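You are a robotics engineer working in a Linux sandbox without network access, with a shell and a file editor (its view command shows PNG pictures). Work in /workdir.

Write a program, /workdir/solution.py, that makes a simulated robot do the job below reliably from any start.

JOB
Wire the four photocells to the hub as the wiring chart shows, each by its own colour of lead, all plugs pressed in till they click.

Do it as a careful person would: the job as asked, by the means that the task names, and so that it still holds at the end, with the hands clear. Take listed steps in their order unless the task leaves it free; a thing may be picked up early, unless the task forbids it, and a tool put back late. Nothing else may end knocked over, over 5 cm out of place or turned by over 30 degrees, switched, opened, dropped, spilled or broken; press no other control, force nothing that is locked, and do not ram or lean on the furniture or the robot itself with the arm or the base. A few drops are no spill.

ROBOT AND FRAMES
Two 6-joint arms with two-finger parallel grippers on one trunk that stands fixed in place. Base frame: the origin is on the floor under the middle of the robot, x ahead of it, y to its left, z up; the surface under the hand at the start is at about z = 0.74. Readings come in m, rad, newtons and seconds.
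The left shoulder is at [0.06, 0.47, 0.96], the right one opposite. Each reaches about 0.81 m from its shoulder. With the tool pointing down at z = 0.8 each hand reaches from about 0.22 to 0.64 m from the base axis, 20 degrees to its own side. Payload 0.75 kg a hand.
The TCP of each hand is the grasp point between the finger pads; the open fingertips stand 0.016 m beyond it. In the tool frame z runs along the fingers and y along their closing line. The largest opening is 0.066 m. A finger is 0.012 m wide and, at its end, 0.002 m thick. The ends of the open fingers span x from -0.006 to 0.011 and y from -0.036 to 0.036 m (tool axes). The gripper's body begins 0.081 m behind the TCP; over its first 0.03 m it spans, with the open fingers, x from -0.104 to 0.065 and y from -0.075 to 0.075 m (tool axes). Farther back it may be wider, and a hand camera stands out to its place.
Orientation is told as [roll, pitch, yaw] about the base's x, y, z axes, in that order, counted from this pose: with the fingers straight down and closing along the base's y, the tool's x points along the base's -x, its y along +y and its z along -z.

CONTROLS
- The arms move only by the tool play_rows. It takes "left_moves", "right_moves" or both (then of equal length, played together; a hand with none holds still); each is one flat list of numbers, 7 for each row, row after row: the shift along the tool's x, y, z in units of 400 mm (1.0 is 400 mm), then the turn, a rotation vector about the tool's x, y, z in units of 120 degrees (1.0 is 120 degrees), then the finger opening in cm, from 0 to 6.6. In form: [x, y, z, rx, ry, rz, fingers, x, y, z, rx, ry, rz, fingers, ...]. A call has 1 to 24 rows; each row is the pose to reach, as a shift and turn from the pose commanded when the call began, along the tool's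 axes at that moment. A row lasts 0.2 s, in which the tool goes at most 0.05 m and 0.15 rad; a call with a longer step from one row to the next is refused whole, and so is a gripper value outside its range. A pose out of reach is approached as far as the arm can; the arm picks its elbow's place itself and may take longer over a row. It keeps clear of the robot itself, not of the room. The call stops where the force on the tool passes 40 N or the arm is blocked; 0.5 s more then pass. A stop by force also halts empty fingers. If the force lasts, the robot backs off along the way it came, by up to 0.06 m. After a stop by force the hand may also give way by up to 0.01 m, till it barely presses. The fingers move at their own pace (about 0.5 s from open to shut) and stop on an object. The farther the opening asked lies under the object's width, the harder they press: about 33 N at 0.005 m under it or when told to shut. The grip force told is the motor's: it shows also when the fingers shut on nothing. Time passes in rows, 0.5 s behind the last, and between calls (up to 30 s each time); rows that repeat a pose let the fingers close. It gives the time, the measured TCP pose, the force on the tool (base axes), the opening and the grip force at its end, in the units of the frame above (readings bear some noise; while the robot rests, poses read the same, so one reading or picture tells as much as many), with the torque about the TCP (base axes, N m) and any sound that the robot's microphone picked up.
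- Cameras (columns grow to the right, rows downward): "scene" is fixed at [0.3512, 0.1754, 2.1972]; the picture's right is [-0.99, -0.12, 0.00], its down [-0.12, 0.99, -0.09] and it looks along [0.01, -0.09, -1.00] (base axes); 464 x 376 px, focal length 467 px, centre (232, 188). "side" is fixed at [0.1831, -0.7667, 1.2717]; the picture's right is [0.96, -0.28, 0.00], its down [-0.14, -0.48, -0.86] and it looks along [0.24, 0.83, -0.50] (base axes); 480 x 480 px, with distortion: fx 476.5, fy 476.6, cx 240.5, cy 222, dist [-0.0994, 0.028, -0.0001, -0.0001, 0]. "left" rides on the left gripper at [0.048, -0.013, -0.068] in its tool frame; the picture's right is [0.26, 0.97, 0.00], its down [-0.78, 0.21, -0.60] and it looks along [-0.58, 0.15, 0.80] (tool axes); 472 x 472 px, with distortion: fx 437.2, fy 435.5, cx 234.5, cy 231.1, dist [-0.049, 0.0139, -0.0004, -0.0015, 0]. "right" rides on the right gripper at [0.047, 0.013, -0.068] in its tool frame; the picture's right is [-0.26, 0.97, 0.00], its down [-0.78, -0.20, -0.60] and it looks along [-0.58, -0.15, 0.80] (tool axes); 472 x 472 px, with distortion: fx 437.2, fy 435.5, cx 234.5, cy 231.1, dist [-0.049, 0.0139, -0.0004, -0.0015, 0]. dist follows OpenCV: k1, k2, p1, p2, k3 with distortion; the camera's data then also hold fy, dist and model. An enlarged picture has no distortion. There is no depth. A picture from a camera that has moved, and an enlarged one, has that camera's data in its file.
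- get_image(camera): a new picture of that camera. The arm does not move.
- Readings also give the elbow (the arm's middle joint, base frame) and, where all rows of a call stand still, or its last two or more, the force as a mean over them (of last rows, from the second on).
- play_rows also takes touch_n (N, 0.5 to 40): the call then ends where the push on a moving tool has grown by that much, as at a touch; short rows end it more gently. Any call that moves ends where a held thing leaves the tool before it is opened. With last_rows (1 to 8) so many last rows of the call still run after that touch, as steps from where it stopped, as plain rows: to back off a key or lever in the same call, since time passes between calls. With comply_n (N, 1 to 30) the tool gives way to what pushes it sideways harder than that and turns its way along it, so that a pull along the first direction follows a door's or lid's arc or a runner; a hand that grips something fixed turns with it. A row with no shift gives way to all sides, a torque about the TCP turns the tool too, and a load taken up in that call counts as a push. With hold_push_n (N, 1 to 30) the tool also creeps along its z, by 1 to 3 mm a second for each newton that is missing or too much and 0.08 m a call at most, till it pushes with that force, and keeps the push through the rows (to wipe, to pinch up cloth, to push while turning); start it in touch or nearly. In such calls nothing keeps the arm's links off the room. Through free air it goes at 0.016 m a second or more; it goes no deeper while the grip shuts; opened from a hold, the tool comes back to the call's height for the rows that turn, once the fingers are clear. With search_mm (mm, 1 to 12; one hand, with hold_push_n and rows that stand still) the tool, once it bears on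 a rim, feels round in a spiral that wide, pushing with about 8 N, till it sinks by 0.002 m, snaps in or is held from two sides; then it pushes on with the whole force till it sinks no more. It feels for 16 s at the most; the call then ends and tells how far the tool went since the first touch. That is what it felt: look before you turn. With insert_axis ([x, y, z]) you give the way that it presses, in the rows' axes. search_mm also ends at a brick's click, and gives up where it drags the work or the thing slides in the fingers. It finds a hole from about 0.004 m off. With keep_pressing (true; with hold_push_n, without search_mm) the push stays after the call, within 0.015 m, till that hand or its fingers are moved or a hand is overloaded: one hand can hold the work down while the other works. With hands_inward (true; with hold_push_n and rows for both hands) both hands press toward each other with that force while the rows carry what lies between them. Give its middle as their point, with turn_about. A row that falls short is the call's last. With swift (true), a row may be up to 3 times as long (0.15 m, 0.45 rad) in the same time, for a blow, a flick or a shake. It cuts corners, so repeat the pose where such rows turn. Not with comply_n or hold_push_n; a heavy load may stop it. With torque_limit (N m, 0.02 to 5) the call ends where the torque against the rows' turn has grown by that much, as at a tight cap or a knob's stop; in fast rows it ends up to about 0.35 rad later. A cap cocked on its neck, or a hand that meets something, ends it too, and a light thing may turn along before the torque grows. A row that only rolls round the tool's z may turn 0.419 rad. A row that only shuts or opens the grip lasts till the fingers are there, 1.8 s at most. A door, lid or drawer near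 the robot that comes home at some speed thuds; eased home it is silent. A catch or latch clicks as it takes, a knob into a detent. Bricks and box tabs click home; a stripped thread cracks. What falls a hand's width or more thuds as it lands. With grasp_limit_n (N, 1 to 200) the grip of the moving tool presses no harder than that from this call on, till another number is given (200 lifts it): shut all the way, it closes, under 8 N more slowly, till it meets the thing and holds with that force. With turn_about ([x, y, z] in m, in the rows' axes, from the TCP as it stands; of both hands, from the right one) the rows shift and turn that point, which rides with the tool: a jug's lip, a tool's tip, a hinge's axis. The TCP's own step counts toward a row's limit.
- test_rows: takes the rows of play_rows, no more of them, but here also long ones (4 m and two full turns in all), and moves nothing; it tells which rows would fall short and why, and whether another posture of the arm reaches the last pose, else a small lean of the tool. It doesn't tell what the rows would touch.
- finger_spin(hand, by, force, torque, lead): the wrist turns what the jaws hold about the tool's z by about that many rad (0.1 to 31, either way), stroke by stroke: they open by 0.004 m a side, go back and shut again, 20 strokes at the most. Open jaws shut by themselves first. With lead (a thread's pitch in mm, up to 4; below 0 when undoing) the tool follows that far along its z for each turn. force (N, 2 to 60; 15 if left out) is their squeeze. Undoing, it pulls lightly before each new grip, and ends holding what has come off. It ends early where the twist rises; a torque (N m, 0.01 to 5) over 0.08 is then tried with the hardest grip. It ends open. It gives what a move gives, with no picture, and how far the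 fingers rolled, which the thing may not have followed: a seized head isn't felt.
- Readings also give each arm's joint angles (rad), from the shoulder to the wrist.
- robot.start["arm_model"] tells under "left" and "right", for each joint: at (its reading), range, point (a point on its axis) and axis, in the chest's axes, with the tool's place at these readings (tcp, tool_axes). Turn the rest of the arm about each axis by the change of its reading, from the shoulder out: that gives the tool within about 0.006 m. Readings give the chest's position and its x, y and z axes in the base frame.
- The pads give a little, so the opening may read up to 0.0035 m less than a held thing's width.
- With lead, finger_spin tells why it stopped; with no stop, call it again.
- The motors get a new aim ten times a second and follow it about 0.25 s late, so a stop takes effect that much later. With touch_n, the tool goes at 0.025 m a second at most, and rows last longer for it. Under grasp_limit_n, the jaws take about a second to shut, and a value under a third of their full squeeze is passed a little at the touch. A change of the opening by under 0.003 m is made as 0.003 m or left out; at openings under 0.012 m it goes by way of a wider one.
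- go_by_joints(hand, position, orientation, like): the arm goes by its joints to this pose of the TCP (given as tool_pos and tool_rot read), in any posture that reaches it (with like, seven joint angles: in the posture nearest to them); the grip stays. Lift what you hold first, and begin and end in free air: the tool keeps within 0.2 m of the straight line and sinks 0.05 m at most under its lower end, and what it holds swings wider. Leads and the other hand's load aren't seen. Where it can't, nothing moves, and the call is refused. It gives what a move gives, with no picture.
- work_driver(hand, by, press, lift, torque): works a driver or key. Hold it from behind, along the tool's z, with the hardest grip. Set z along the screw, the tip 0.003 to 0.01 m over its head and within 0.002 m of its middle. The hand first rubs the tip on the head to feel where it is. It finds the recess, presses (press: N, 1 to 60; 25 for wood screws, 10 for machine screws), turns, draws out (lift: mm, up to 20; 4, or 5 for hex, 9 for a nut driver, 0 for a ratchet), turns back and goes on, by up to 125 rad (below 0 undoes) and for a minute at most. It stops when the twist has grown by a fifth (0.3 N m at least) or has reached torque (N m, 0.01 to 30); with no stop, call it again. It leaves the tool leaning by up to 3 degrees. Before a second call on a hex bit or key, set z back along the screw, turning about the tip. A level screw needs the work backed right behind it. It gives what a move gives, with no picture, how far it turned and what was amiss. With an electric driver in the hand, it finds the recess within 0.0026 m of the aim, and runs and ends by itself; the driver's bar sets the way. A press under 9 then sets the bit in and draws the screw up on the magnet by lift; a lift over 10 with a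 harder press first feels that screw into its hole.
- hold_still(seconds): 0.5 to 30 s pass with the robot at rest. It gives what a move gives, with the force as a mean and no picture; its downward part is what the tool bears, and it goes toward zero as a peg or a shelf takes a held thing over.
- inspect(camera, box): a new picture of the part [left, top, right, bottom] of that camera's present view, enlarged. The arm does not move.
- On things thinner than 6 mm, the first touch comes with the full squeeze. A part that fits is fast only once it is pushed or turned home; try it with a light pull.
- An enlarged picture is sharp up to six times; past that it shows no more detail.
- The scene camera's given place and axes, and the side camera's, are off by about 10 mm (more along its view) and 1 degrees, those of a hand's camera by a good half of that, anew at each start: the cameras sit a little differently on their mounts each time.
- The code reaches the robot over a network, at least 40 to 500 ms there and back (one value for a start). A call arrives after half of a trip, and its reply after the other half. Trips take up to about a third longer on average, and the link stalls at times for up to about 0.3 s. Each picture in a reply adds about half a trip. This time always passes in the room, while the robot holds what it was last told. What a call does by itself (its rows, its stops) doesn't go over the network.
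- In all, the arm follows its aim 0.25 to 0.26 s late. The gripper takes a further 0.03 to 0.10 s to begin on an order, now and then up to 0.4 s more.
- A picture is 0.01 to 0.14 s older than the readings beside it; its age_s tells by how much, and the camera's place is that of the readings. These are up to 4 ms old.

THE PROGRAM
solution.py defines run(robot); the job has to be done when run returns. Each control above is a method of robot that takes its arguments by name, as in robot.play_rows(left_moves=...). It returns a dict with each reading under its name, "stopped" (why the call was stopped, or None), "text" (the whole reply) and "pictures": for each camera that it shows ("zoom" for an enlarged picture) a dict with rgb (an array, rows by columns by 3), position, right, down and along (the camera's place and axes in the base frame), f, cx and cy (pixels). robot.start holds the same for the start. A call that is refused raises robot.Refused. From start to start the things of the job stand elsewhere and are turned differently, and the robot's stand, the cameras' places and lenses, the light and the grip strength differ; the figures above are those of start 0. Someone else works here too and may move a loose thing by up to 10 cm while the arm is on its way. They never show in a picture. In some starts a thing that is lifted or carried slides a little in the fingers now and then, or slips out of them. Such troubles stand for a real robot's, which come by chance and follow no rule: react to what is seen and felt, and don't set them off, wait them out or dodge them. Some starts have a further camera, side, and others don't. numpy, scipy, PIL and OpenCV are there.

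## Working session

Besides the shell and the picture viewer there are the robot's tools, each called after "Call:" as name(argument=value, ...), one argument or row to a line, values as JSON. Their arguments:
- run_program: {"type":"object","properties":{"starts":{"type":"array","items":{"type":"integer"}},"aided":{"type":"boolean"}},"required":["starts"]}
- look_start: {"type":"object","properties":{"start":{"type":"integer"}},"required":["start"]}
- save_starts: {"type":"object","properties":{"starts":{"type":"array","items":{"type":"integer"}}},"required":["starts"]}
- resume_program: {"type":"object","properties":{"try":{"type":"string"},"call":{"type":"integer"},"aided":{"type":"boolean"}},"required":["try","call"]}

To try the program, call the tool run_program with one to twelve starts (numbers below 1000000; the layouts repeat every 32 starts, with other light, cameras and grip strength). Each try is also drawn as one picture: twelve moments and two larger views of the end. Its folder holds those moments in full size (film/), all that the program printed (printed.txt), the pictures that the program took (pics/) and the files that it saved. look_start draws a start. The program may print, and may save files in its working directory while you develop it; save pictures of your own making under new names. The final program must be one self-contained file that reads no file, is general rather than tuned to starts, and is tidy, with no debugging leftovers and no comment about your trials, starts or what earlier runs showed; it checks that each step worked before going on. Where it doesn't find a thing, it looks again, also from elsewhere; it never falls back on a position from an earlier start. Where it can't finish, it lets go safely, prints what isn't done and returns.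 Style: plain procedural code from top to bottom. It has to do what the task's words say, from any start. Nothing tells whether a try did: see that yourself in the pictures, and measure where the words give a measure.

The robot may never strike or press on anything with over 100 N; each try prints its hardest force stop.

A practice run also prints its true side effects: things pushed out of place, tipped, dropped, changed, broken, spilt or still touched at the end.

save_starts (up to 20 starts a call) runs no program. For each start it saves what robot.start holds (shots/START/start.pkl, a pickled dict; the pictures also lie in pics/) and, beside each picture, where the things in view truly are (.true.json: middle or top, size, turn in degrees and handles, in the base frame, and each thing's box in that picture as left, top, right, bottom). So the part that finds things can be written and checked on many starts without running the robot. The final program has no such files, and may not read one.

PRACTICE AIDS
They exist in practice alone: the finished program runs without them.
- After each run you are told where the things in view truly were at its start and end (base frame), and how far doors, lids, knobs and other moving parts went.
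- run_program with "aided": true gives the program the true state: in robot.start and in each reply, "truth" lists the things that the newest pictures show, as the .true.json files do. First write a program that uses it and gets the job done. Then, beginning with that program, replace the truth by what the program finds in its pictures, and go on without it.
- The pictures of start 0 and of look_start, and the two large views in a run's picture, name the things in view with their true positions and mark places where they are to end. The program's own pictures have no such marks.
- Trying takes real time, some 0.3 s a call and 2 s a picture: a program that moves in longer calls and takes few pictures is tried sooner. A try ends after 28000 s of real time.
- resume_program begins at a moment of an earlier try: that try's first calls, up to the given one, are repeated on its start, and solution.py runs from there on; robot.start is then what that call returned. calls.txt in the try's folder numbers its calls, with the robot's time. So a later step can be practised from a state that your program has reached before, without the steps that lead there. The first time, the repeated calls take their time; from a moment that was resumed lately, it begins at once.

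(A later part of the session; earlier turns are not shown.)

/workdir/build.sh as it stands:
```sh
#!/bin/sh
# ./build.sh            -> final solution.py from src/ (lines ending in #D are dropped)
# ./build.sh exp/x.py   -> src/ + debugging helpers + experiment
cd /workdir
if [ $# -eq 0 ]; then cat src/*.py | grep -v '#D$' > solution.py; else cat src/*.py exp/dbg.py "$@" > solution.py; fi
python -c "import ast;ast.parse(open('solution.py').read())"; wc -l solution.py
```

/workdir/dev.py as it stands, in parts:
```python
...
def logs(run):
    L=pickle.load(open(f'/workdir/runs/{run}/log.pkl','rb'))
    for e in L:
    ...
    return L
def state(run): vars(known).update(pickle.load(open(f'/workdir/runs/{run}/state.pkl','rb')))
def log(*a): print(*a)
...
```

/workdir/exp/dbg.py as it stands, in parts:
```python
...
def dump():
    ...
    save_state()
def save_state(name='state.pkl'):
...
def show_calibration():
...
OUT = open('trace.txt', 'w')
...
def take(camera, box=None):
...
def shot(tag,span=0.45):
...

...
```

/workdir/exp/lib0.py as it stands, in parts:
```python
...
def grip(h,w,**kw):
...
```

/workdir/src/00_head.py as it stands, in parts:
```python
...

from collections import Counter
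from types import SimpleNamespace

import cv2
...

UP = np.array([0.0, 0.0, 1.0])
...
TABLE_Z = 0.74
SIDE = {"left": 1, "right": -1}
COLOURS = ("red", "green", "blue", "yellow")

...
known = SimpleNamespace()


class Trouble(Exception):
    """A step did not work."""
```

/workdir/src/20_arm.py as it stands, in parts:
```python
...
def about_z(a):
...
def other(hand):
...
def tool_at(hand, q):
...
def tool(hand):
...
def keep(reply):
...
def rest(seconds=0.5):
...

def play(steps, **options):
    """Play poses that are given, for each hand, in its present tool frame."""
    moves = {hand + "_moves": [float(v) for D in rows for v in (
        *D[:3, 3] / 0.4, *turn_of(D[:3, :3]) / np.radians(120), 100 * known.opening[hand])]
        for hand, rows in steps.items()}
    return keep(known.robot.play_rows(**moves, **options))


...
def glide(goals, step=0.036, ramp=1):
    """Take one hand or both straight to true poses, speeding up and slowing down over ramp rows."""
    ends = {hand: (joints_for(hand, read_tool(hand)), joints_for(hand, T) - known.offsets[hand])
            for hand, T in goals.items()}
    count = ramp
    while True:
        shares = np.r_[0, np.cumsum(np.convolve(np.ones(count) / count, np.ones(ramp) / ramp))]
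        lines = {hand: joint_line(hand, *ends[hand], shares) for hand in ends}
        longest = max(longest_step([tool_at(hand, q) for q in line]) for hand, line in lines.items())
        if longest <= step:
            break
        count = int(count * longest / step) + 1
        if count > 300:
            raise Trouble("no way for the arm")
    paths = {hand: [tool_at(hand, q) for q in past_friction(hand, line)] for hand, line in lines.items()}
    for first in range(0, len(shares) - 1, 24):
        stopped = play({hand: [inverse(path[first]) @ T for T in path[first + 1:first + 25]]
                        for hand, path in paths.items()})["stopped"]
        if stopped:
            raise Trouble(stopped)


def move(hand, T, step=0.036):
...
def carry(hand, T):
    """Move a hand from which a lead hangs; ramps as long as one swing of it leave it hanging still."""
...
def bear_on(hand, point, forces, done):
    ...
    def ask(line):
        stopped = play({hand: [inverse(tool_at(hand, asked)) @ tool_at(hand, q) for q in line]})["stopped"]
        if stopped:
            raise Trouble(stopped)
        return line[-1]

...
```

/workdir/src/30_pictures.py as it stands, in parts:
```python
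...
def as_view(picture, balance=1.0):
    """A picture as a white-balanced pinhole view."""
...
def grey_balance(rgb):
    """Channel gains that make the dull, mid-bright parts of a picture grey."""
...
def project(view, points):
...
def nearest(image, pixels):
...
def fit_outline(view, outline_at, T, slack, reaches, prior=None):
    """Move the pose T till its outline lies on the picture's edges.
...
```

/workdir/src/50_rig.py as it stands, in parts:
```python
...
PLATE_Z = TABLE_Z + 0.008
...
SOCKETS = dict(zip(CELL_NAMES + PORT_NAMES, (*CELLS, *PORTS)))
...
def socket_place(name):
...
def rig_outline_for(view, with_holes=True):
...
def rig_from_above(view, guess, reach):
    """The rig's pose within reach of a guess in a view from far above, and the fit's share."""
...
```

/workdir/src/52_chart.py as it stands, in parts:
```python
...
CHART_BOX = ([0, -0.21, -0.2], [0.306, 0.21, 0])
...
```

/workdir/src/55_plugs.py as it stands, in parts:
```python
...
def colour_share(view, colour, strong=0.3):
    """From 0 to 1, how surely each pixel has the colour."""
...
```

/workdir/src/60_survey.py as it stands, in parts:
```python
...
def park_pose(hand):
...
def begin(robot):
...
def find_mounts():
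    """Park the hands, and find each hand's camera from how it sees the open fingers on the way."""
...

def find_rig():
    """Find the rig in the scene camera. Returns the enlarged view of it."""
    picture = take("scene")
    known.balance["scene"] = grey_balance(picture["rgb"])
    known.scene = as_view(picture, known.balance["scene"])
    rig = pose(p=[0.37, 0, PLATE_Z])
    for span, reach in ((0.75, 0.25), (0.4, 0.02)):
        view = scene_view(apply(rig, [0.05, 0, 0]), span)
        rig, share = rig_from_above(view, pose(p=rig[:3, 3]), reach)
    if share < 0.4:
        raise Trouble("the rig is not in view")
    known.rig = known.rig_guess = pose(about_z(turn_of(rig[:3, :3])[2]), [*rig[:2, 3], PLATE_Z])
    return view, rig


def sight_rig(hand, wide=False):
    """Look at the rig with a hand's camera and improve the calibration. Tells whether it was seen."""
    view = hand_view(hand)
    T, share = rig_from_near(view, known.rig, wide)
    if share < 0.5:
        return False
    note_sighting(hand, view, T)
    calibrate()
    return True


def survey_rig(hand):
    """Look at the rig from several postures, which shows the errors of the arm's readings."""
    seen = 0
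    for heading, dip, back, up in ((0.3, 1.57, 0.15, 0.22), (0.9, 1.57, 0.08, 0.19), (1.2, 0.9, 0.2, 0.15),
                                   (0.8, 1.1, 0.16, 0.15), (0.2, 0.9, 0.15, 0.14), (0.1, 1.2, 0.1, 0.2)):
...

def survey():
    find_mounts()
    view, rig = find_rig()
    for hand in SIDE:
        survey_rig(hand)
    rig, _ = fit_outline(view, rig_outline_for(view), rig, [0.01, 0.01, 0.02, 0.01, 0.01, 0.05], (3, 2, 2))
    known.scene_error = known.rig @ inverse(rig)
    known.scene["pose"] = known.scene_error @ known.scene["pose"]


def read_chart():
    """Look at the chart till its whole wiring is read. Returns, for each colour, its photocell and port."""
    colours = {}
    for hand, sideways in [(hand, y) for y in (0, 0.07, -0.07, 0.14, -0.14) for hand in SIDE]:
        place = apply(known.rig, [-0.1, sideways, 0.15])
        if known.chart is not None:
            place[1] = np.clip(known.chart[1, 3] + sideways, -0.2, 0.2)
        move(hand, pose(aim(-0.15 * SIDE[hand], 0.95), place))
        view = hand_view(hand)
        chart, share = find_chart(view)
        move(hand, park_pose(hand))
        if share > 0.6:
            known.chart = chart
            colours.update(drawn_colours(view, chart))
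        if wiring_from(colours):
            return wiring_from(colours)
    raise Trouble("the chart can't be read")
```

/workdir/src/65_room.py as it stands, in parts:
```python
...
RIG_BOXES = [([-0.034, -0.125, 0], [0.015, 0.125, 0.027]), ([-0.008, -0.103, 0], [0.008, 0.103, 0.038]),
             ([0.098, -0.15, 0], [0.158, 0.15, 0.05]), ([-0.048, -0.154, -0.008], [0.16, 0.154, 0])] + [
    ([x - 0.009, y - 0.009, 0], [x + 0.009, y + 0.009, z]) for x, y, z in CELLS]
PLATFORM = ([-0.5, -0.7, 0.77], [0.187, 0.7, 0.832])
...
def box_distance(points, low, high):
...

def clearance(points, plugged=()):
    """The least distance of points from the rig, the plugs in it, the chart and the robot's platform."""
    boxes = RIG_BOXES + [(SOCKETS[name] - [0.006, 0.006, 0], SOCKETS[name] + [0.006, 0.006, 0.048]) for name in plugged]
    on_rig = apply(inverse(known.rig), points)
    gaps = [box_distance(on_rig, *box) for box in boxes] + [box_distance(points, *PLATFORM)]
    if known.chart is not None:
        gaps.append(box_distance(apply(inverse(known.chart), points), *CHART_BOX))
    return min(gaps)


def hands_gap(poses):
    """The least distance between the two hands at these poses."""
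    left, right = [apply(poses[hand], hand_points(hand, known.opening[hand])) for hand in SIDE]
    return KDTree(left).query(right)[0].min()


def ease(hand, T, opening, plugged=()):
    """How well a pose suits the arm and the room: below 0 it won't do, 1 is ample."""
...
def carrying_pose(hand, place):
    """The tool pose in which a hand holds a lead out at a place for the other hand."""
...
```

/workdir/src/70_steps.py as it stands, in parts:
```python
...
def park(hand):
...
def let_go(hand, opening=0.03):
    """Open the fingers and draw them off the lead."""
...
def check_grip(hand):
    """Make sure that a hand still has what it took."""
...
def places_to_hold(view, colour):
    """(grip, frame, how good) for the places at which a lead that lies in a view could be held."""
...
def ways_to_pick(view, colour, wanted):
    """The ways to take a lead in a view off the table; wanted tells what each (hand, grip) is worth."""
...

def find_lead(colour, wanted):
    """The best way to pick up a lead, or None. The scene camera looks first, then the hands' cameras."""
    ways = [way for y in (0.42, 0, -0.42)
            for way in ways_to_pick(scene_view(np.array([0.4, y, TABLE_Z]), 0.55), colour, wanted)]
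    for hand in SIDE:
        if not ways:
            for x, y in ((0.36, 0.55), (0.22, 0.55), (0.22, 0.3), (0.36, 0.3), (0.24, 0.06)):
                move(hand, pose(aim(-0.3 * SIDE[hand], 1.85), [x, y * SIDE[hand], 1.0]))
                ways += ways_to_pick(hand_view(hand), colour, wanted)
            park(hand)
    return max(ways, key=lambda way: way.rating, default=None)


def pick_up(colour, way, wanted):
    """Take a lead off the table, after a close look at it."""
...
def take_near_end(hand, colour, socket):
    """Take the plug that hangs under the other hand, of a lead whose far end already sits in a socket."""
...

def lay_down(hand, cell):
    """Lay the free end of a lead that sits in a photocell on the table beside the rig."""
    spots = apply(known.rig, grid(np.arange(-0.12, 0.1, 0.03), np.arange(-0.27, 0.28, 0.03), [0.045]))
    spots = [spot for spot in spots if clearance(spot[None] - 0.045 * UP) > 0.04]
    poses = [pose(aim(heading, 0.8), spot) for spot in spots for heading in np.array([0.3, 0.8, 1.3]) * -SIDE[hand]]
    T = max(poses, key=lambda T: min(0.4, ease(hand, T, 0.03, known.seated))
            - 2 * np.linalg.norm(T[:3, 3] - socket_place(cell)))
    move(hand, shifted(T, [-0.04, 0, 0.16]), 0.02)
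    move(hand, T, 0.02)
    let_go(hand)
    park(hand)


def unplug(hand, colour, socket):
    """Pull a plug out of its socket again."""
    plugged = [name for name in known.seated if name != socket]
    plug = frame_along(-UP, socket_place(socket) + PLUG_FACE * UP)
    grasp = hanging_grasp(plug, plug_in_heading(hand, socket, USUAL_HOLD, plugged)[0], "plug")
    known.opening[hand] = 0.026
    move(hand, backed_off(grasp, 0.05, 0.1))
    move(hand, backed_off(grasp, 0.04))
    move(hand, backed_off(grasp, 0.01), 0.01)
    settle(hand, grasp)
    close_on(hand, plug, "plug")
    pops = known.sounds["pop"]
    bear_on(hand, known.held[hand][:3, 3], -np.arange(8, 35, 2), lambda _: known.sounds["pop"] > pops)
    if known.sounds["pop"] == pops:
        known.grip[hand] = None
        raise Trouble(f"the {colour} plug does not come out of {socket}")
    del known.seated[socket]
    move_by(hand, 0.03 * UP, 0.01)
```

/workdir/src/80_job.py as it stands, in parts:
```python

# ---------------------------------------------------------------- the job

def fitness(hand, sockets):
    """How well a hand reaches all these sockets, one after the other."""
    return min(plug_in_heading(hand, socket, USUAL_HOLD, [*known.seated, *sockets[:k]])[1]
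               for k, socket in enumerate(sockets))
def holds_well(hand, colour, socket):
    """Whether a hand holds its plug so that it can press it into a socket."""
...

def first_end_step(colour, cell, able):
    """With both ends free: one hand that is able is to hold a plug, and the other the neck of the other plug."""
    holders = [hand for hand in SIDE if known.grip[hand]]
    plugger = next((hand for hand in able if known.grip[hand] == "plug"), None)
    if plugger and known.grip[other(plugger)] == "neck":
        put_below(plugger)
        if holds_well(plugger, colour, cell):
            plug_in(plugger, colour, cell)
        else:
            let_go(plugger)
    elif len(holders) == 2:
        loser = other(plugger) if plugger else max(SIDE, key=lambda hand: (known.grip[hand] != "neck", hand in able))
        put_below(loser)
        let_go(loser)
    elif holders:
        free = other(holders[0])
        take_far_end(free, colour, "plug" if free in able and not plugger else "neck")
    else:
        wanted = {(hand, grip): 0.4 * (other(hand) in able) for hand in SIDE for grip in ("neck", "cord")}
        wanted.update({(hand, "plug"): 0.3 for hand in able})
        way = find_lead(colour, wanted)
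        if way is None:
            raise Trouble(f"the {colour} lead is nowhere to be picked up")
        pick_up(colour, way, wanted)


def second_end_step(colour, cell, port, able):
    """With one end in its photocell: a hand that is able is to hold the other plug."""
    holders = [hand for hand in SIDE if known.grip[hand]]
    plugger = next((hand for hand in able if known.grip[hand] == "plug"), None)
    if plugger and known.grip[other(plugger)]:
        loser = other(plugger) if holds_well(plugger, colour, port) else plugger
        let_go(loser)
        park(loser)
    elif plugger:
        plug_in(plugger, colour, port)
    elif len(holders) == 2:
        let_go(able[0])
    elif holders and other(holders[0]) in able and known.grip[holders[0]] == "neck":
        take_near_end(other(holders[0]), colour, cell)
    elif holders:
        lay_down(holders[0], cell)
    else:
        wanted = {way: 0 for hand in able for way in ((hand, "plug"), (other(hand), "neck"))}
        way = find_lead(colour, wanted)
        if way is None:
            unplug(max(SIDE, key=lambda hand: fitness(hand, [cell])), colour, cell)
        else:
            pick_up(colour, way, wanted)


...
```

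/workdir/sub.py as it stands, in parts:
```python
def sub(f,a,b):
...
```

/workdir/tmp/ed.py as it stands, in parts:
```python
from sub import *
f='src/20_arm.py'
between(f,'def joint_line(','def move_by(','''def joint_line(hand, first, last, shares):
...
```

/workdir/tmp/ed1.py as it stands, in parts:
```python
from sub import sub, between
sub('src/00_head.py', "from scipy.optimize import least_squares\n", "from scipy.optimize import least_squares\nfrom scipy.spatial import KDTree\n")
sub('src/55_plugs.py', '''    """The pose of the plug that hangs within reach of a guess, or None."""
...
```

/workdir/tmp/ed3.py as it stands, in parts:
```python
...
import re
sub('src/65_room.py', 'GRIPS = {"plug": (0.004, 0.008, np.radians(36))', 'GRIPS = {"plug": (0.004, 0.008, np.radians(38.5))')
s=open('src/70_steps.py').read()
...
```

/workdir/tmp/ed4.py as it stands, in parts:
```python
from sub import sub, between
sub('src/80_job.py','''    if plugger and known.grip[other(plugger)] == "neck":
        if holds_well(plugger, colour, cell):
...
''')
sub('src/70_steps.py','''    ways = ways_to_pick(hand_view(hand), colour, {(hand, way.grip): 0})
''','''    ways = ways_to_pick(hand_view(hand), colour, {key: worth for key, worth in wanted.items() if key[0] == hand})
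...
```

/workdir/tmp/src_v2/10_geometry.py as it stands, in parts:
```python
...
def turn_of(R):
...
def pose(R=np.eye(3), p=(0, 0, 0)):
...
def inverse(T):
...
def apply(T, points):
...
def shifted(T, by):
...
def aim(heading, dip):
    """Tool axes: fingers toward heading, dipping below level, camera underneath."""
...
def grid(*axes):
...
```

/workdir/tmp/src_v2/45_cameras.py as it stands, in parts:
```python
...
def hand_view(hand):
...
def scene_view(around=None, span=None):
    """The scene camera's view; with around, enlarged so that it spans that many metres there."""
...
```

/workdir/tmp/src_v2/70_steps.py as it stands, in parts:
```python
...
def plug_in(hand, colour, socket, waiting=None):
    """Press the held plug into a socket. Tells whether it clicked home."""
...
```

View /workdir/tmp/a.png

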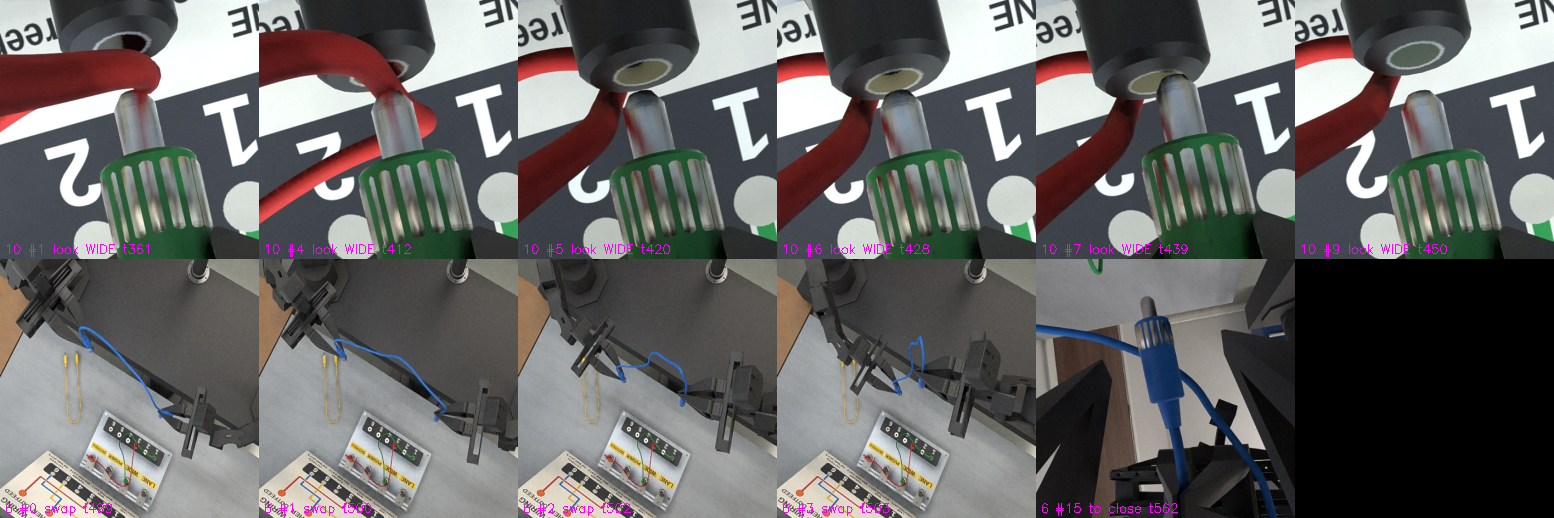

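```bash
cd /workdir && cat > tmp/ed5.py <<'E'
from sub import sub, between
sub('src/20_arm.py','''    return keep(known.robot.play_rows(**moves, **options))
''','''    try:
        stopped = keep(known.robot.play_rows(**moves))["stopped"]
    except known.robot.Refused as refusal:
        stopped = str(refusal)
    if stopped:
        raise Trouble(stopped)
''')
sub('src/20_arm.py','def play(steps, **options):','def play(steps):')
sub('src/20_arm.py','''        stopped = play({hand: [inverse(path[first]) @ T for T in path[first + 1:first + 25]]
                        for hand, path in paths.items()})["stopped"]
        if stopped:
            raise Trouble(stopped)
''','''        play({hand: [inverse(path[first]) @ T for T in path[first + 1:first + 25]] for hand, path in paths.items()})
''')
sub('src/20_arm.py','''        stopped = play({hand: [inverse(tool_at(hand, asked)) @ tool_at(hand, q) for q in line]})["stopped"]
        if stopped:
            raise Trouble(stopped)
''','''        play({hand: [inverse(tool_at(hand, asked)) @ tool_at(hand, q) for q in line]})
''')
s=open('src/60_survey.py').read()
a=s.index('def find_rig'); b=s.index('def sight_rig')
s=s[:a]+'''def find_rig():
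    """Find roughly where the rig stands, with the scene camera or else with a hand's."""
    middle = np.array([0.37, 0, PLATE_Z])
    for camera in ("scene", *SIDE):
        if camera == "scene":
            view = scene_view(middle + [0.05, 0, 0], 0.75)
        else:
            move(camera, pose(aim(-0.3 * SIDE[camera], 1.75), [0.26, 0.1 * SIDE[camera], 1.1]))
            view = hand_view(camera)
            move(camera, park_pose(camera))
        rig, share = rig_from_above(view, pose(p=middle), 0.25)
        log("rig", camera, rig[:3, 3], share)  #D
        if share > 0.3:
            known.rig = known.rig_guess = pose(about_z(turn_of(rig[:3, :3])[2]), [*rig[:2, 3], PLATE_Z])
            return
    raise Trouble("the rig is not in view")


def align_scene():
    """Correct the scene camera's pose by where it shows the rig."""
    view = scene_view(apply(known.rig, [0.05, 0, 0]), 0.45)
    rig, _ = rig_from_above(view, known.rig, 0.07)
    rig, share = fit_outline(view, rig_outline_for(view), rig, [0.01, 0.01, 0.02, 0.01, 0.01, 0.05], (3, 2, 2))
    log("scene", rig[:3, 3] - known.rig[:3, 3], share)  #D
    if share > 0.4:
        known.scene_error = known.rig @ inverse(rig)
        known.scene["pose"] = known.scene_error @ known.scene["pose"]


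'''+s[b:]
a=s.index('def survey():'); b=s.index('def read_chart')
s=s[:a]+'''def survey():
    find_mounts()
    picture = take("scene")
    known.balance["scene"] = grey_balance(picture["rgb"])
    known.scene = as_view(picture, known.balance["scene"])
    find_rig()
    for hand in SIDE:
        survey_rig(hand)
    align_scene()


'''+s[b:]
open('src/60_survey.py','w').write(s)

s=open('src/70_steps.py').read()
a=s.index('def lay_down'); b=s.index('def unplug')
s=s[:a]+'''def lay_down(hand, socket=None):
    """Lay a lead on the table: beside the rig if its other end sits in a socket, else on the hand's own side."""
    near = np.array([0.38, 0.33 * SIDE[hand], TABLE_Z]) if socket is None else socket_place(socket)
    spots = near * [1, 1, 0] + grid(np.arange(-0.21, 0.1, 0.03), np.arange(-0.24, 0.25, 0.03), [PLATE_Z])
    poses = [pose(aim(heading * -SIDE[hand], 0.8), spot + 0.045 * UP)
             for spot in spots if clearance(spot[None]) > 0.04 for heading in (0.3, 0.8, 1.3)]
    T = max(poses, key=lambda T: min(0.4, ease(hand, T, 0.03, known.seated)) - 2 * np.linalg.norm(T[:3, 3] - near))
    if socket is None:
        carry(hand, carrying_pose(hand, T[:3, 3] + [0, 0.1 * SIDE[hand], 0.45]))
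    else:
        move(hand, shifted(T, [-0.04, 0, 0.16]), 0.02)
    move(hand, T, 0.02)
    let_go(hand)
    park(hand)


'''+s[b:]
s=s.replace('''def find_lead(colour, wanted):''','''def table_views():
    return [scene_view(np.array([0.4, y, TABLE_Z]), 0.55) for y in (0.42, 0, -0.42)]


def find_lead(colour, wanted):''').replace('''    ways = [way for y in (0.42, 0, -0.42)
            for way in ways_to_pick(scene_view(np.array([0.4, y, TABLE_Z]), 0.55), colour, wanted)]
''','''    ways = [way for view in table_views() for way in ways_to_pick(view, colour, wanted)]
''')
open('src/70_steps.py','w').write(s)

s=open('src/80_job.py').read()
a=s.index('def second_end_step')
s=s[:a].replace('def first_end_step(colour, cell, able)','def first_end_step(colour, socket, able)').replace('plugger, colour, cell)','plugger, colour, socket)')+'''def second_end_step(colour, filled, socket, able):
    """With one end in its socket: a hand that is able is to hold the other plug."""
    holders = [hand for hand in SIDE if known.grip[hand]]
    plugger = next((hand for hand in able if known.grip[hand] == "plug"), None)
    if plugger and known.grip[other(plugger)]:
        loser = other(plugger) if holds_well(plugger, colour, socket) else plugger
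        let_go(loser)
        park(loser)
    elif plugger:
        plug_in(plugger, colour, socket)
    elif len(holders) == 2:
        let_go(able[0])
    elif holders and other(holders[0]) in able and known.grip[holders[0]] == "neck":
        take_near_end(other(holders[0]), colour, filled)
    elif holders:
        lay_down(holders[0], filled)
    else:
        wanted = {way: 0 for hand in able for way in ((hand, "plug"), (other(hand), "neck"))}
        way = find_lead(colour, wanted)
        if way is None:
            unplug(max(SIDE, key=lambda hand: fitness(hand, [filled])), colour, filled)
        else:
            pick_up(colour, way, wanted)


def recover():
    """After a trouble: see what the hands still hold, and clear the empty ones away."""
    rest()
    for hand in SIDE:
        with suppress(Trouble):
            check_grip(hand)
    for hand in SIDE:
        if not known.grip[hand] and np.linalg.norm(tool(hand)[:3, 3] - park_pose(hand)[:3, 3]) > 0.05:
            let_go(hand)
            park(hand)


def wire(colour, sockets):
    """Join two sockets with the lead of one colour, a step at a time as things stand."""
    troubles = 0
    for _ in range(24):
        empty = [socket for socket in sockets if socket not in known.seated]
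        if not empty:
            return
        rated = {hand: fitness(hand, empty) for hand in SIDE}
        able = [hand for hand in sorted(SIDE, key=rated.get, reverse=True)
                if rated[hand] >= min(0.35, max(rated.values()))]
        log("STEP", colour, able, known.grip, empty)  #D
        try:
            if len(empty) == 2:
                first_end_step(colour, empty[0], able)
            else:
                second_end_step(colour, sockets[empty[0] == sockets[0]], empty[0], able)
        except Trouble as trouble:
            log("TROUBLE", trouble)  #D
            shot("trouble", 0.8)  #D
            troubles += 1
            if troubles == 3:
                raise
            recover()
    raise Trouble(f"no end to the work on the {colour} lead")


def clear_hands(sockets=()):
    """Put down the lead for these sockets if a hand still holds it, and park the hands."""
    filled = next((socket for socket in sockets if socket in known.seated), None)
    with suppress(Trouble):
        recover()
        holders = sorted((hand for hand in SIDE if known.grip[hand]), key=lambda hand: tool(hand)[2, 3])
        for hand in holders[:-1]:
            let_go(hand)
            park(hand)
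        for hand in holders[-1:]:
            lay_down(hand, filled)
    for hand in SIDE:
        with suppress(Trouble):
            if known.grip[hand]:
                let_go(hand)
            park(hand)


def forget_pulled_plugs():
    """A plug pops when it is pulled out. If that was heard, look which sockets are empty again."""
    if known.sounds.pop("pop", 0):
        view = scene_view(apply(known.rig, [0.05, 0, 0]), 0.45)
        body = grid([-0.003, 0, 0.003], [-0.003, 0, 0.003], [0.016, 0.022, 0.028])
        for socket, colour in list(known.seated.items()):
            if nearest(colour_share(view, colour), project(view, socket_place(socket) + body)).mean() < 0.15:
                del known.seated[socket]


def nearest_lead(colours):
    """Of these leads the one that lies nearest to the rig, where it would be most in the way."""
    views = table_views()
    return min(colours, key=lambda colour: min([clearance_from_rig(place[None, :3, 3]) for view in views
                                                for _, place, _ in places_to_hold(view, colour)], default=1))


def run(robot):
    begin(robot)
    try:
        survey()
        wiring = read_chart()
    except Trouble as trouble:
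        clear_hands()
        print(f"Nothing is wired: {trouble}.")
        return
    show_calibration(); save_state("state0.pkl")  #D
    rounds = Counter()
    while True:
        forget_pulled_plugs()
        unwired = [colour for colour in COLOURS if not known.seated.keys() >= set(wiring[colour])]
        fewest = min([rounds[colour] for colour in unwired], default=ROUNDS)
        if fewest == ROUNDS:
            break
        colour = nearest_lead([colour for colour in unwired if rounds[colour] == fewest])
        rounds[colour] += 1
        try:
            wire(colour, wiring[colour])
        except Trouble as trouble:
            print(f"The {colour} lead is put down again: {trouble}.")
        clear_hands(wiring[colour])
        shot(colour)  #D
    for colour in unwired:
        print(f"Not done: the {colour} lead from {wiring[colour][0]} to {wiring[colour][1]}.")
    if not unwired:
        log("ALL DONE")  #D
        print("All four photocells are wired; each plug clicked home.")
'''
s=s.replace('''# ---------------------------------------------------------------- the job
''','''# ---------------------------------------------------------------- the job

ROUNDS = 4  # how often the work on one lead is begun at the most

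''')
open('src/80_job.py','w').write(s)
sub('src/00_head.py','from collections import Counter\n','from collections import Counter\nfrom contextlib import suppress\n')
s=open('src/65_room.py').read()
a=s.index('def clearance'); b=s.index('def hands_gap')
s=s[:a]+'''def clearance_from_rig(points, plugged=()):
    boxes = RIG_BOXES + [(SOCKETS[name] - [0.006, 0.006, 0], SOCKETS[name] + [0.006, 0.006, 0.048]) for name in plugged]
    on_rig = apply(inverse(known.rig), points)
    return min(box_distance(on_rig, *box) for box in boxes)


def clearance(points, plugged=()):
    """The least distance of points from the rig, the plugs in it, the chart and the robot's platform."""
    gaps = [clearance_from_rig(points, plugged), box_distance(points, *PLATFORM)]
    if known.chart is not None:
        gaps.append(box_distance(apply(inverse(known.chart), points), *CHART_BOX))
    return min(gaps)


'''+s[b:]
open('src/65_room.py','w').write(s)
E
PYTHONPATH=. python tmp/ed5.py; cat > exp/job.py <<'E'
_run = run
def run(robot):
    try:
        _run(robot)
    except Exception as e:
        import traceback; traceback.print_exc(file=OUT); print('CRASH',repr(e))
    finally:
        dump()
E
./build.sh exp/job.py
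cat > tmp/q.py <<'E'
exec(open('dev.py').read())
W=dict(red=('OUTFEED','port 3'),green=('WIDE','port 1'),blue=('PUSHER','port 6'),yellow=('LANE','port 5'))
for d in sorted(glob.glob('runs/025_start*')):
    state(d[5:]); L=logs(d[5:]); err=known.scene_error; S=[e for e in L if e['cam']=='scene']
    v=as_view(S[1]['pic'],known.balance['scene']); rig,share=rig_from_above(v,pose(p=[0.37,0,PLATE_Z]),0.25)
    v=as_view(S[2]['pic'],known.balance['scene']); r2,_=rig_from_above(v,known.rig,0.07); r2,s2=fit_outline(v, rig_outline_for(v), r2, [0.01, 0.01, 0.02, 0.01, 0.01, 0.05], (3, 2, 2))
    print(d[5:],'coarse',round(share,2),(1e3*(rig[:3,3]-known.rig[:3,3])).round(),'align',round(s2,2),(1e3*(apply(known.rig@inverse(r2),[0.4,0.4,0.74])-apply(err,[0.4,0.4,0.74]))).round(1),end=' ')
    def V(e): v=as_view(e['pic'],known.balance['scene']); v['pose']=err@v['pose']; return v
    on=[];off=[]
    for e in S:
        if e['tag'][5:] in W:
            v=V(e); body = grid([-0.003, 0, 0.003], [-0.003, 0, 0.003], [0.016, 0.022, 0.028])
            for c in W:
                for s in W[c]: (on if s in e['seated'] else off).append(nearest(colour_share(v,c),project(v,socket_place(s)+body)).mean())
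    print('seated min',round(min(on),2),'empty max',round(max(off),2),end=' ')
    known.seated={}; views=[V(e) for e in S[3:6]]
    print({c[0]:round(1e3*min([clearance_from_rig(p[None,:3,3]) for v in views for _,p,_ in places_to_hold(v,c)],default=1)) for c in W})
E
python tmp/q.py
```

```text
1793 solution.py
025_start0 coarse 0.81 [-15.   7.   0.] align 0.92 [-0.  0.  0.] seated min 0.92 empty max 0.0 {'r': 4, 'g': 5, 'b': 199, 'y': 244}
025_start1 coarse 0.76 [-24.   6.  -2.] align 0.86 [ 0. -0. -0.] seated min 0.95 empty max 0.0 {'r': 90, 'g': 18, 'b': 100, 'y': 169}
025_start10 coarse 0.73 [ 12. -12.  -1.] align 0.82 [-0.  -0.  -0.2] seated min 0.52 empty max 0.0 {'r': 31, 'g': 91, 'b': 220, 'y': 108}
025_start3 coarse 0.75 [-7. 10. -2.] align 0.79 [-0.  -0.  -0.1] seated min 0.78 empty max 0.0 {'r': 38, 'g': 81, 'b': 111, 'y': 145}
025_start4 coarse 0.77 [11. -7. -1.] align 0.84 [ 0.  0. -0.] seated min 0.81 empty max 0.0 {'r': 12, 'g': 85, 'b': 220, 'y': 160}
025_start6 coarse 0.71 [-22.   4.  -4.] align 0.75 [-0.  -0.  -0.1] seated min 0.84 empty max 0.0 {'r': 6, 'g': 48, 'b': 96, 'y': 83}
025_start8 coarse 0.56 [ 1. 15. -2.] align 0.78 [-0. -0. -0.] seated min 0.78 empty max 0.0 {'r': 85, 'g': 37, 'b': 182, 'y': 180}
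025_start9 coarse 0.76 [-25.  -1.  -0.] align 0.93 [ 0. -0. -0.] seated min 0.87 empty max 0.0 {'r': 5, 'g': 100, 'b': 122, 'y': 247}
```

```bash
cd /workdir && cat > tmp/ed6.py <<'E'
s=open('src/80_job.py').read()
a=s.index('def forget_pulled_plugs'); b=s.index('def nearest_lead')
s=s[:a]+'''def check_seated():
    """Look whether every plug that has clicked still stands in its socket; one that doesn't is to be done again."""
    view = scene_view(apply(known.rig, [0.05, 0, 0]), 0.45)
    body = grid([-0.004, 0, 0.004], [-0.004, 0, 0.004], [0.016, 0.022, 0.028])
    for socket, colour in list(known.seated.items()):
        if nearest(colour_share(view, colour), project(view, socket_place(socket) + body)).mean() < 0.08:
            log("PULLED", socket)  #D
            del known.seated[socket]


'''+s[b:]
s=s.replace('forget_pulled_plugs()','check_seated()').replace('        shot(colour)  #D\n','')
open('src/80_job.py','w').write(s)
E
python tmp/ed6.py; ./build.sh exp/job.py; cat > tb.sh <<'E'
#!/bin/sh
# tb.sh RUN : troubles of each start of a run
for d in runs/$1_start*; do printf "%s: " ${d#runs/}; grep -E "TROUBLE|no click|boot|ALL DONE|PULLED|Error|HEARD [^Ns]" $d/trace.txt | sed -E 's/\(the readings.*//; s/; the commanded.*//; s/ STOP None//' | cut -c1-110 | tr '\n' '|'; echo; done
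E
chmod +x tb.sh
```

```text
1792 solution.py
```

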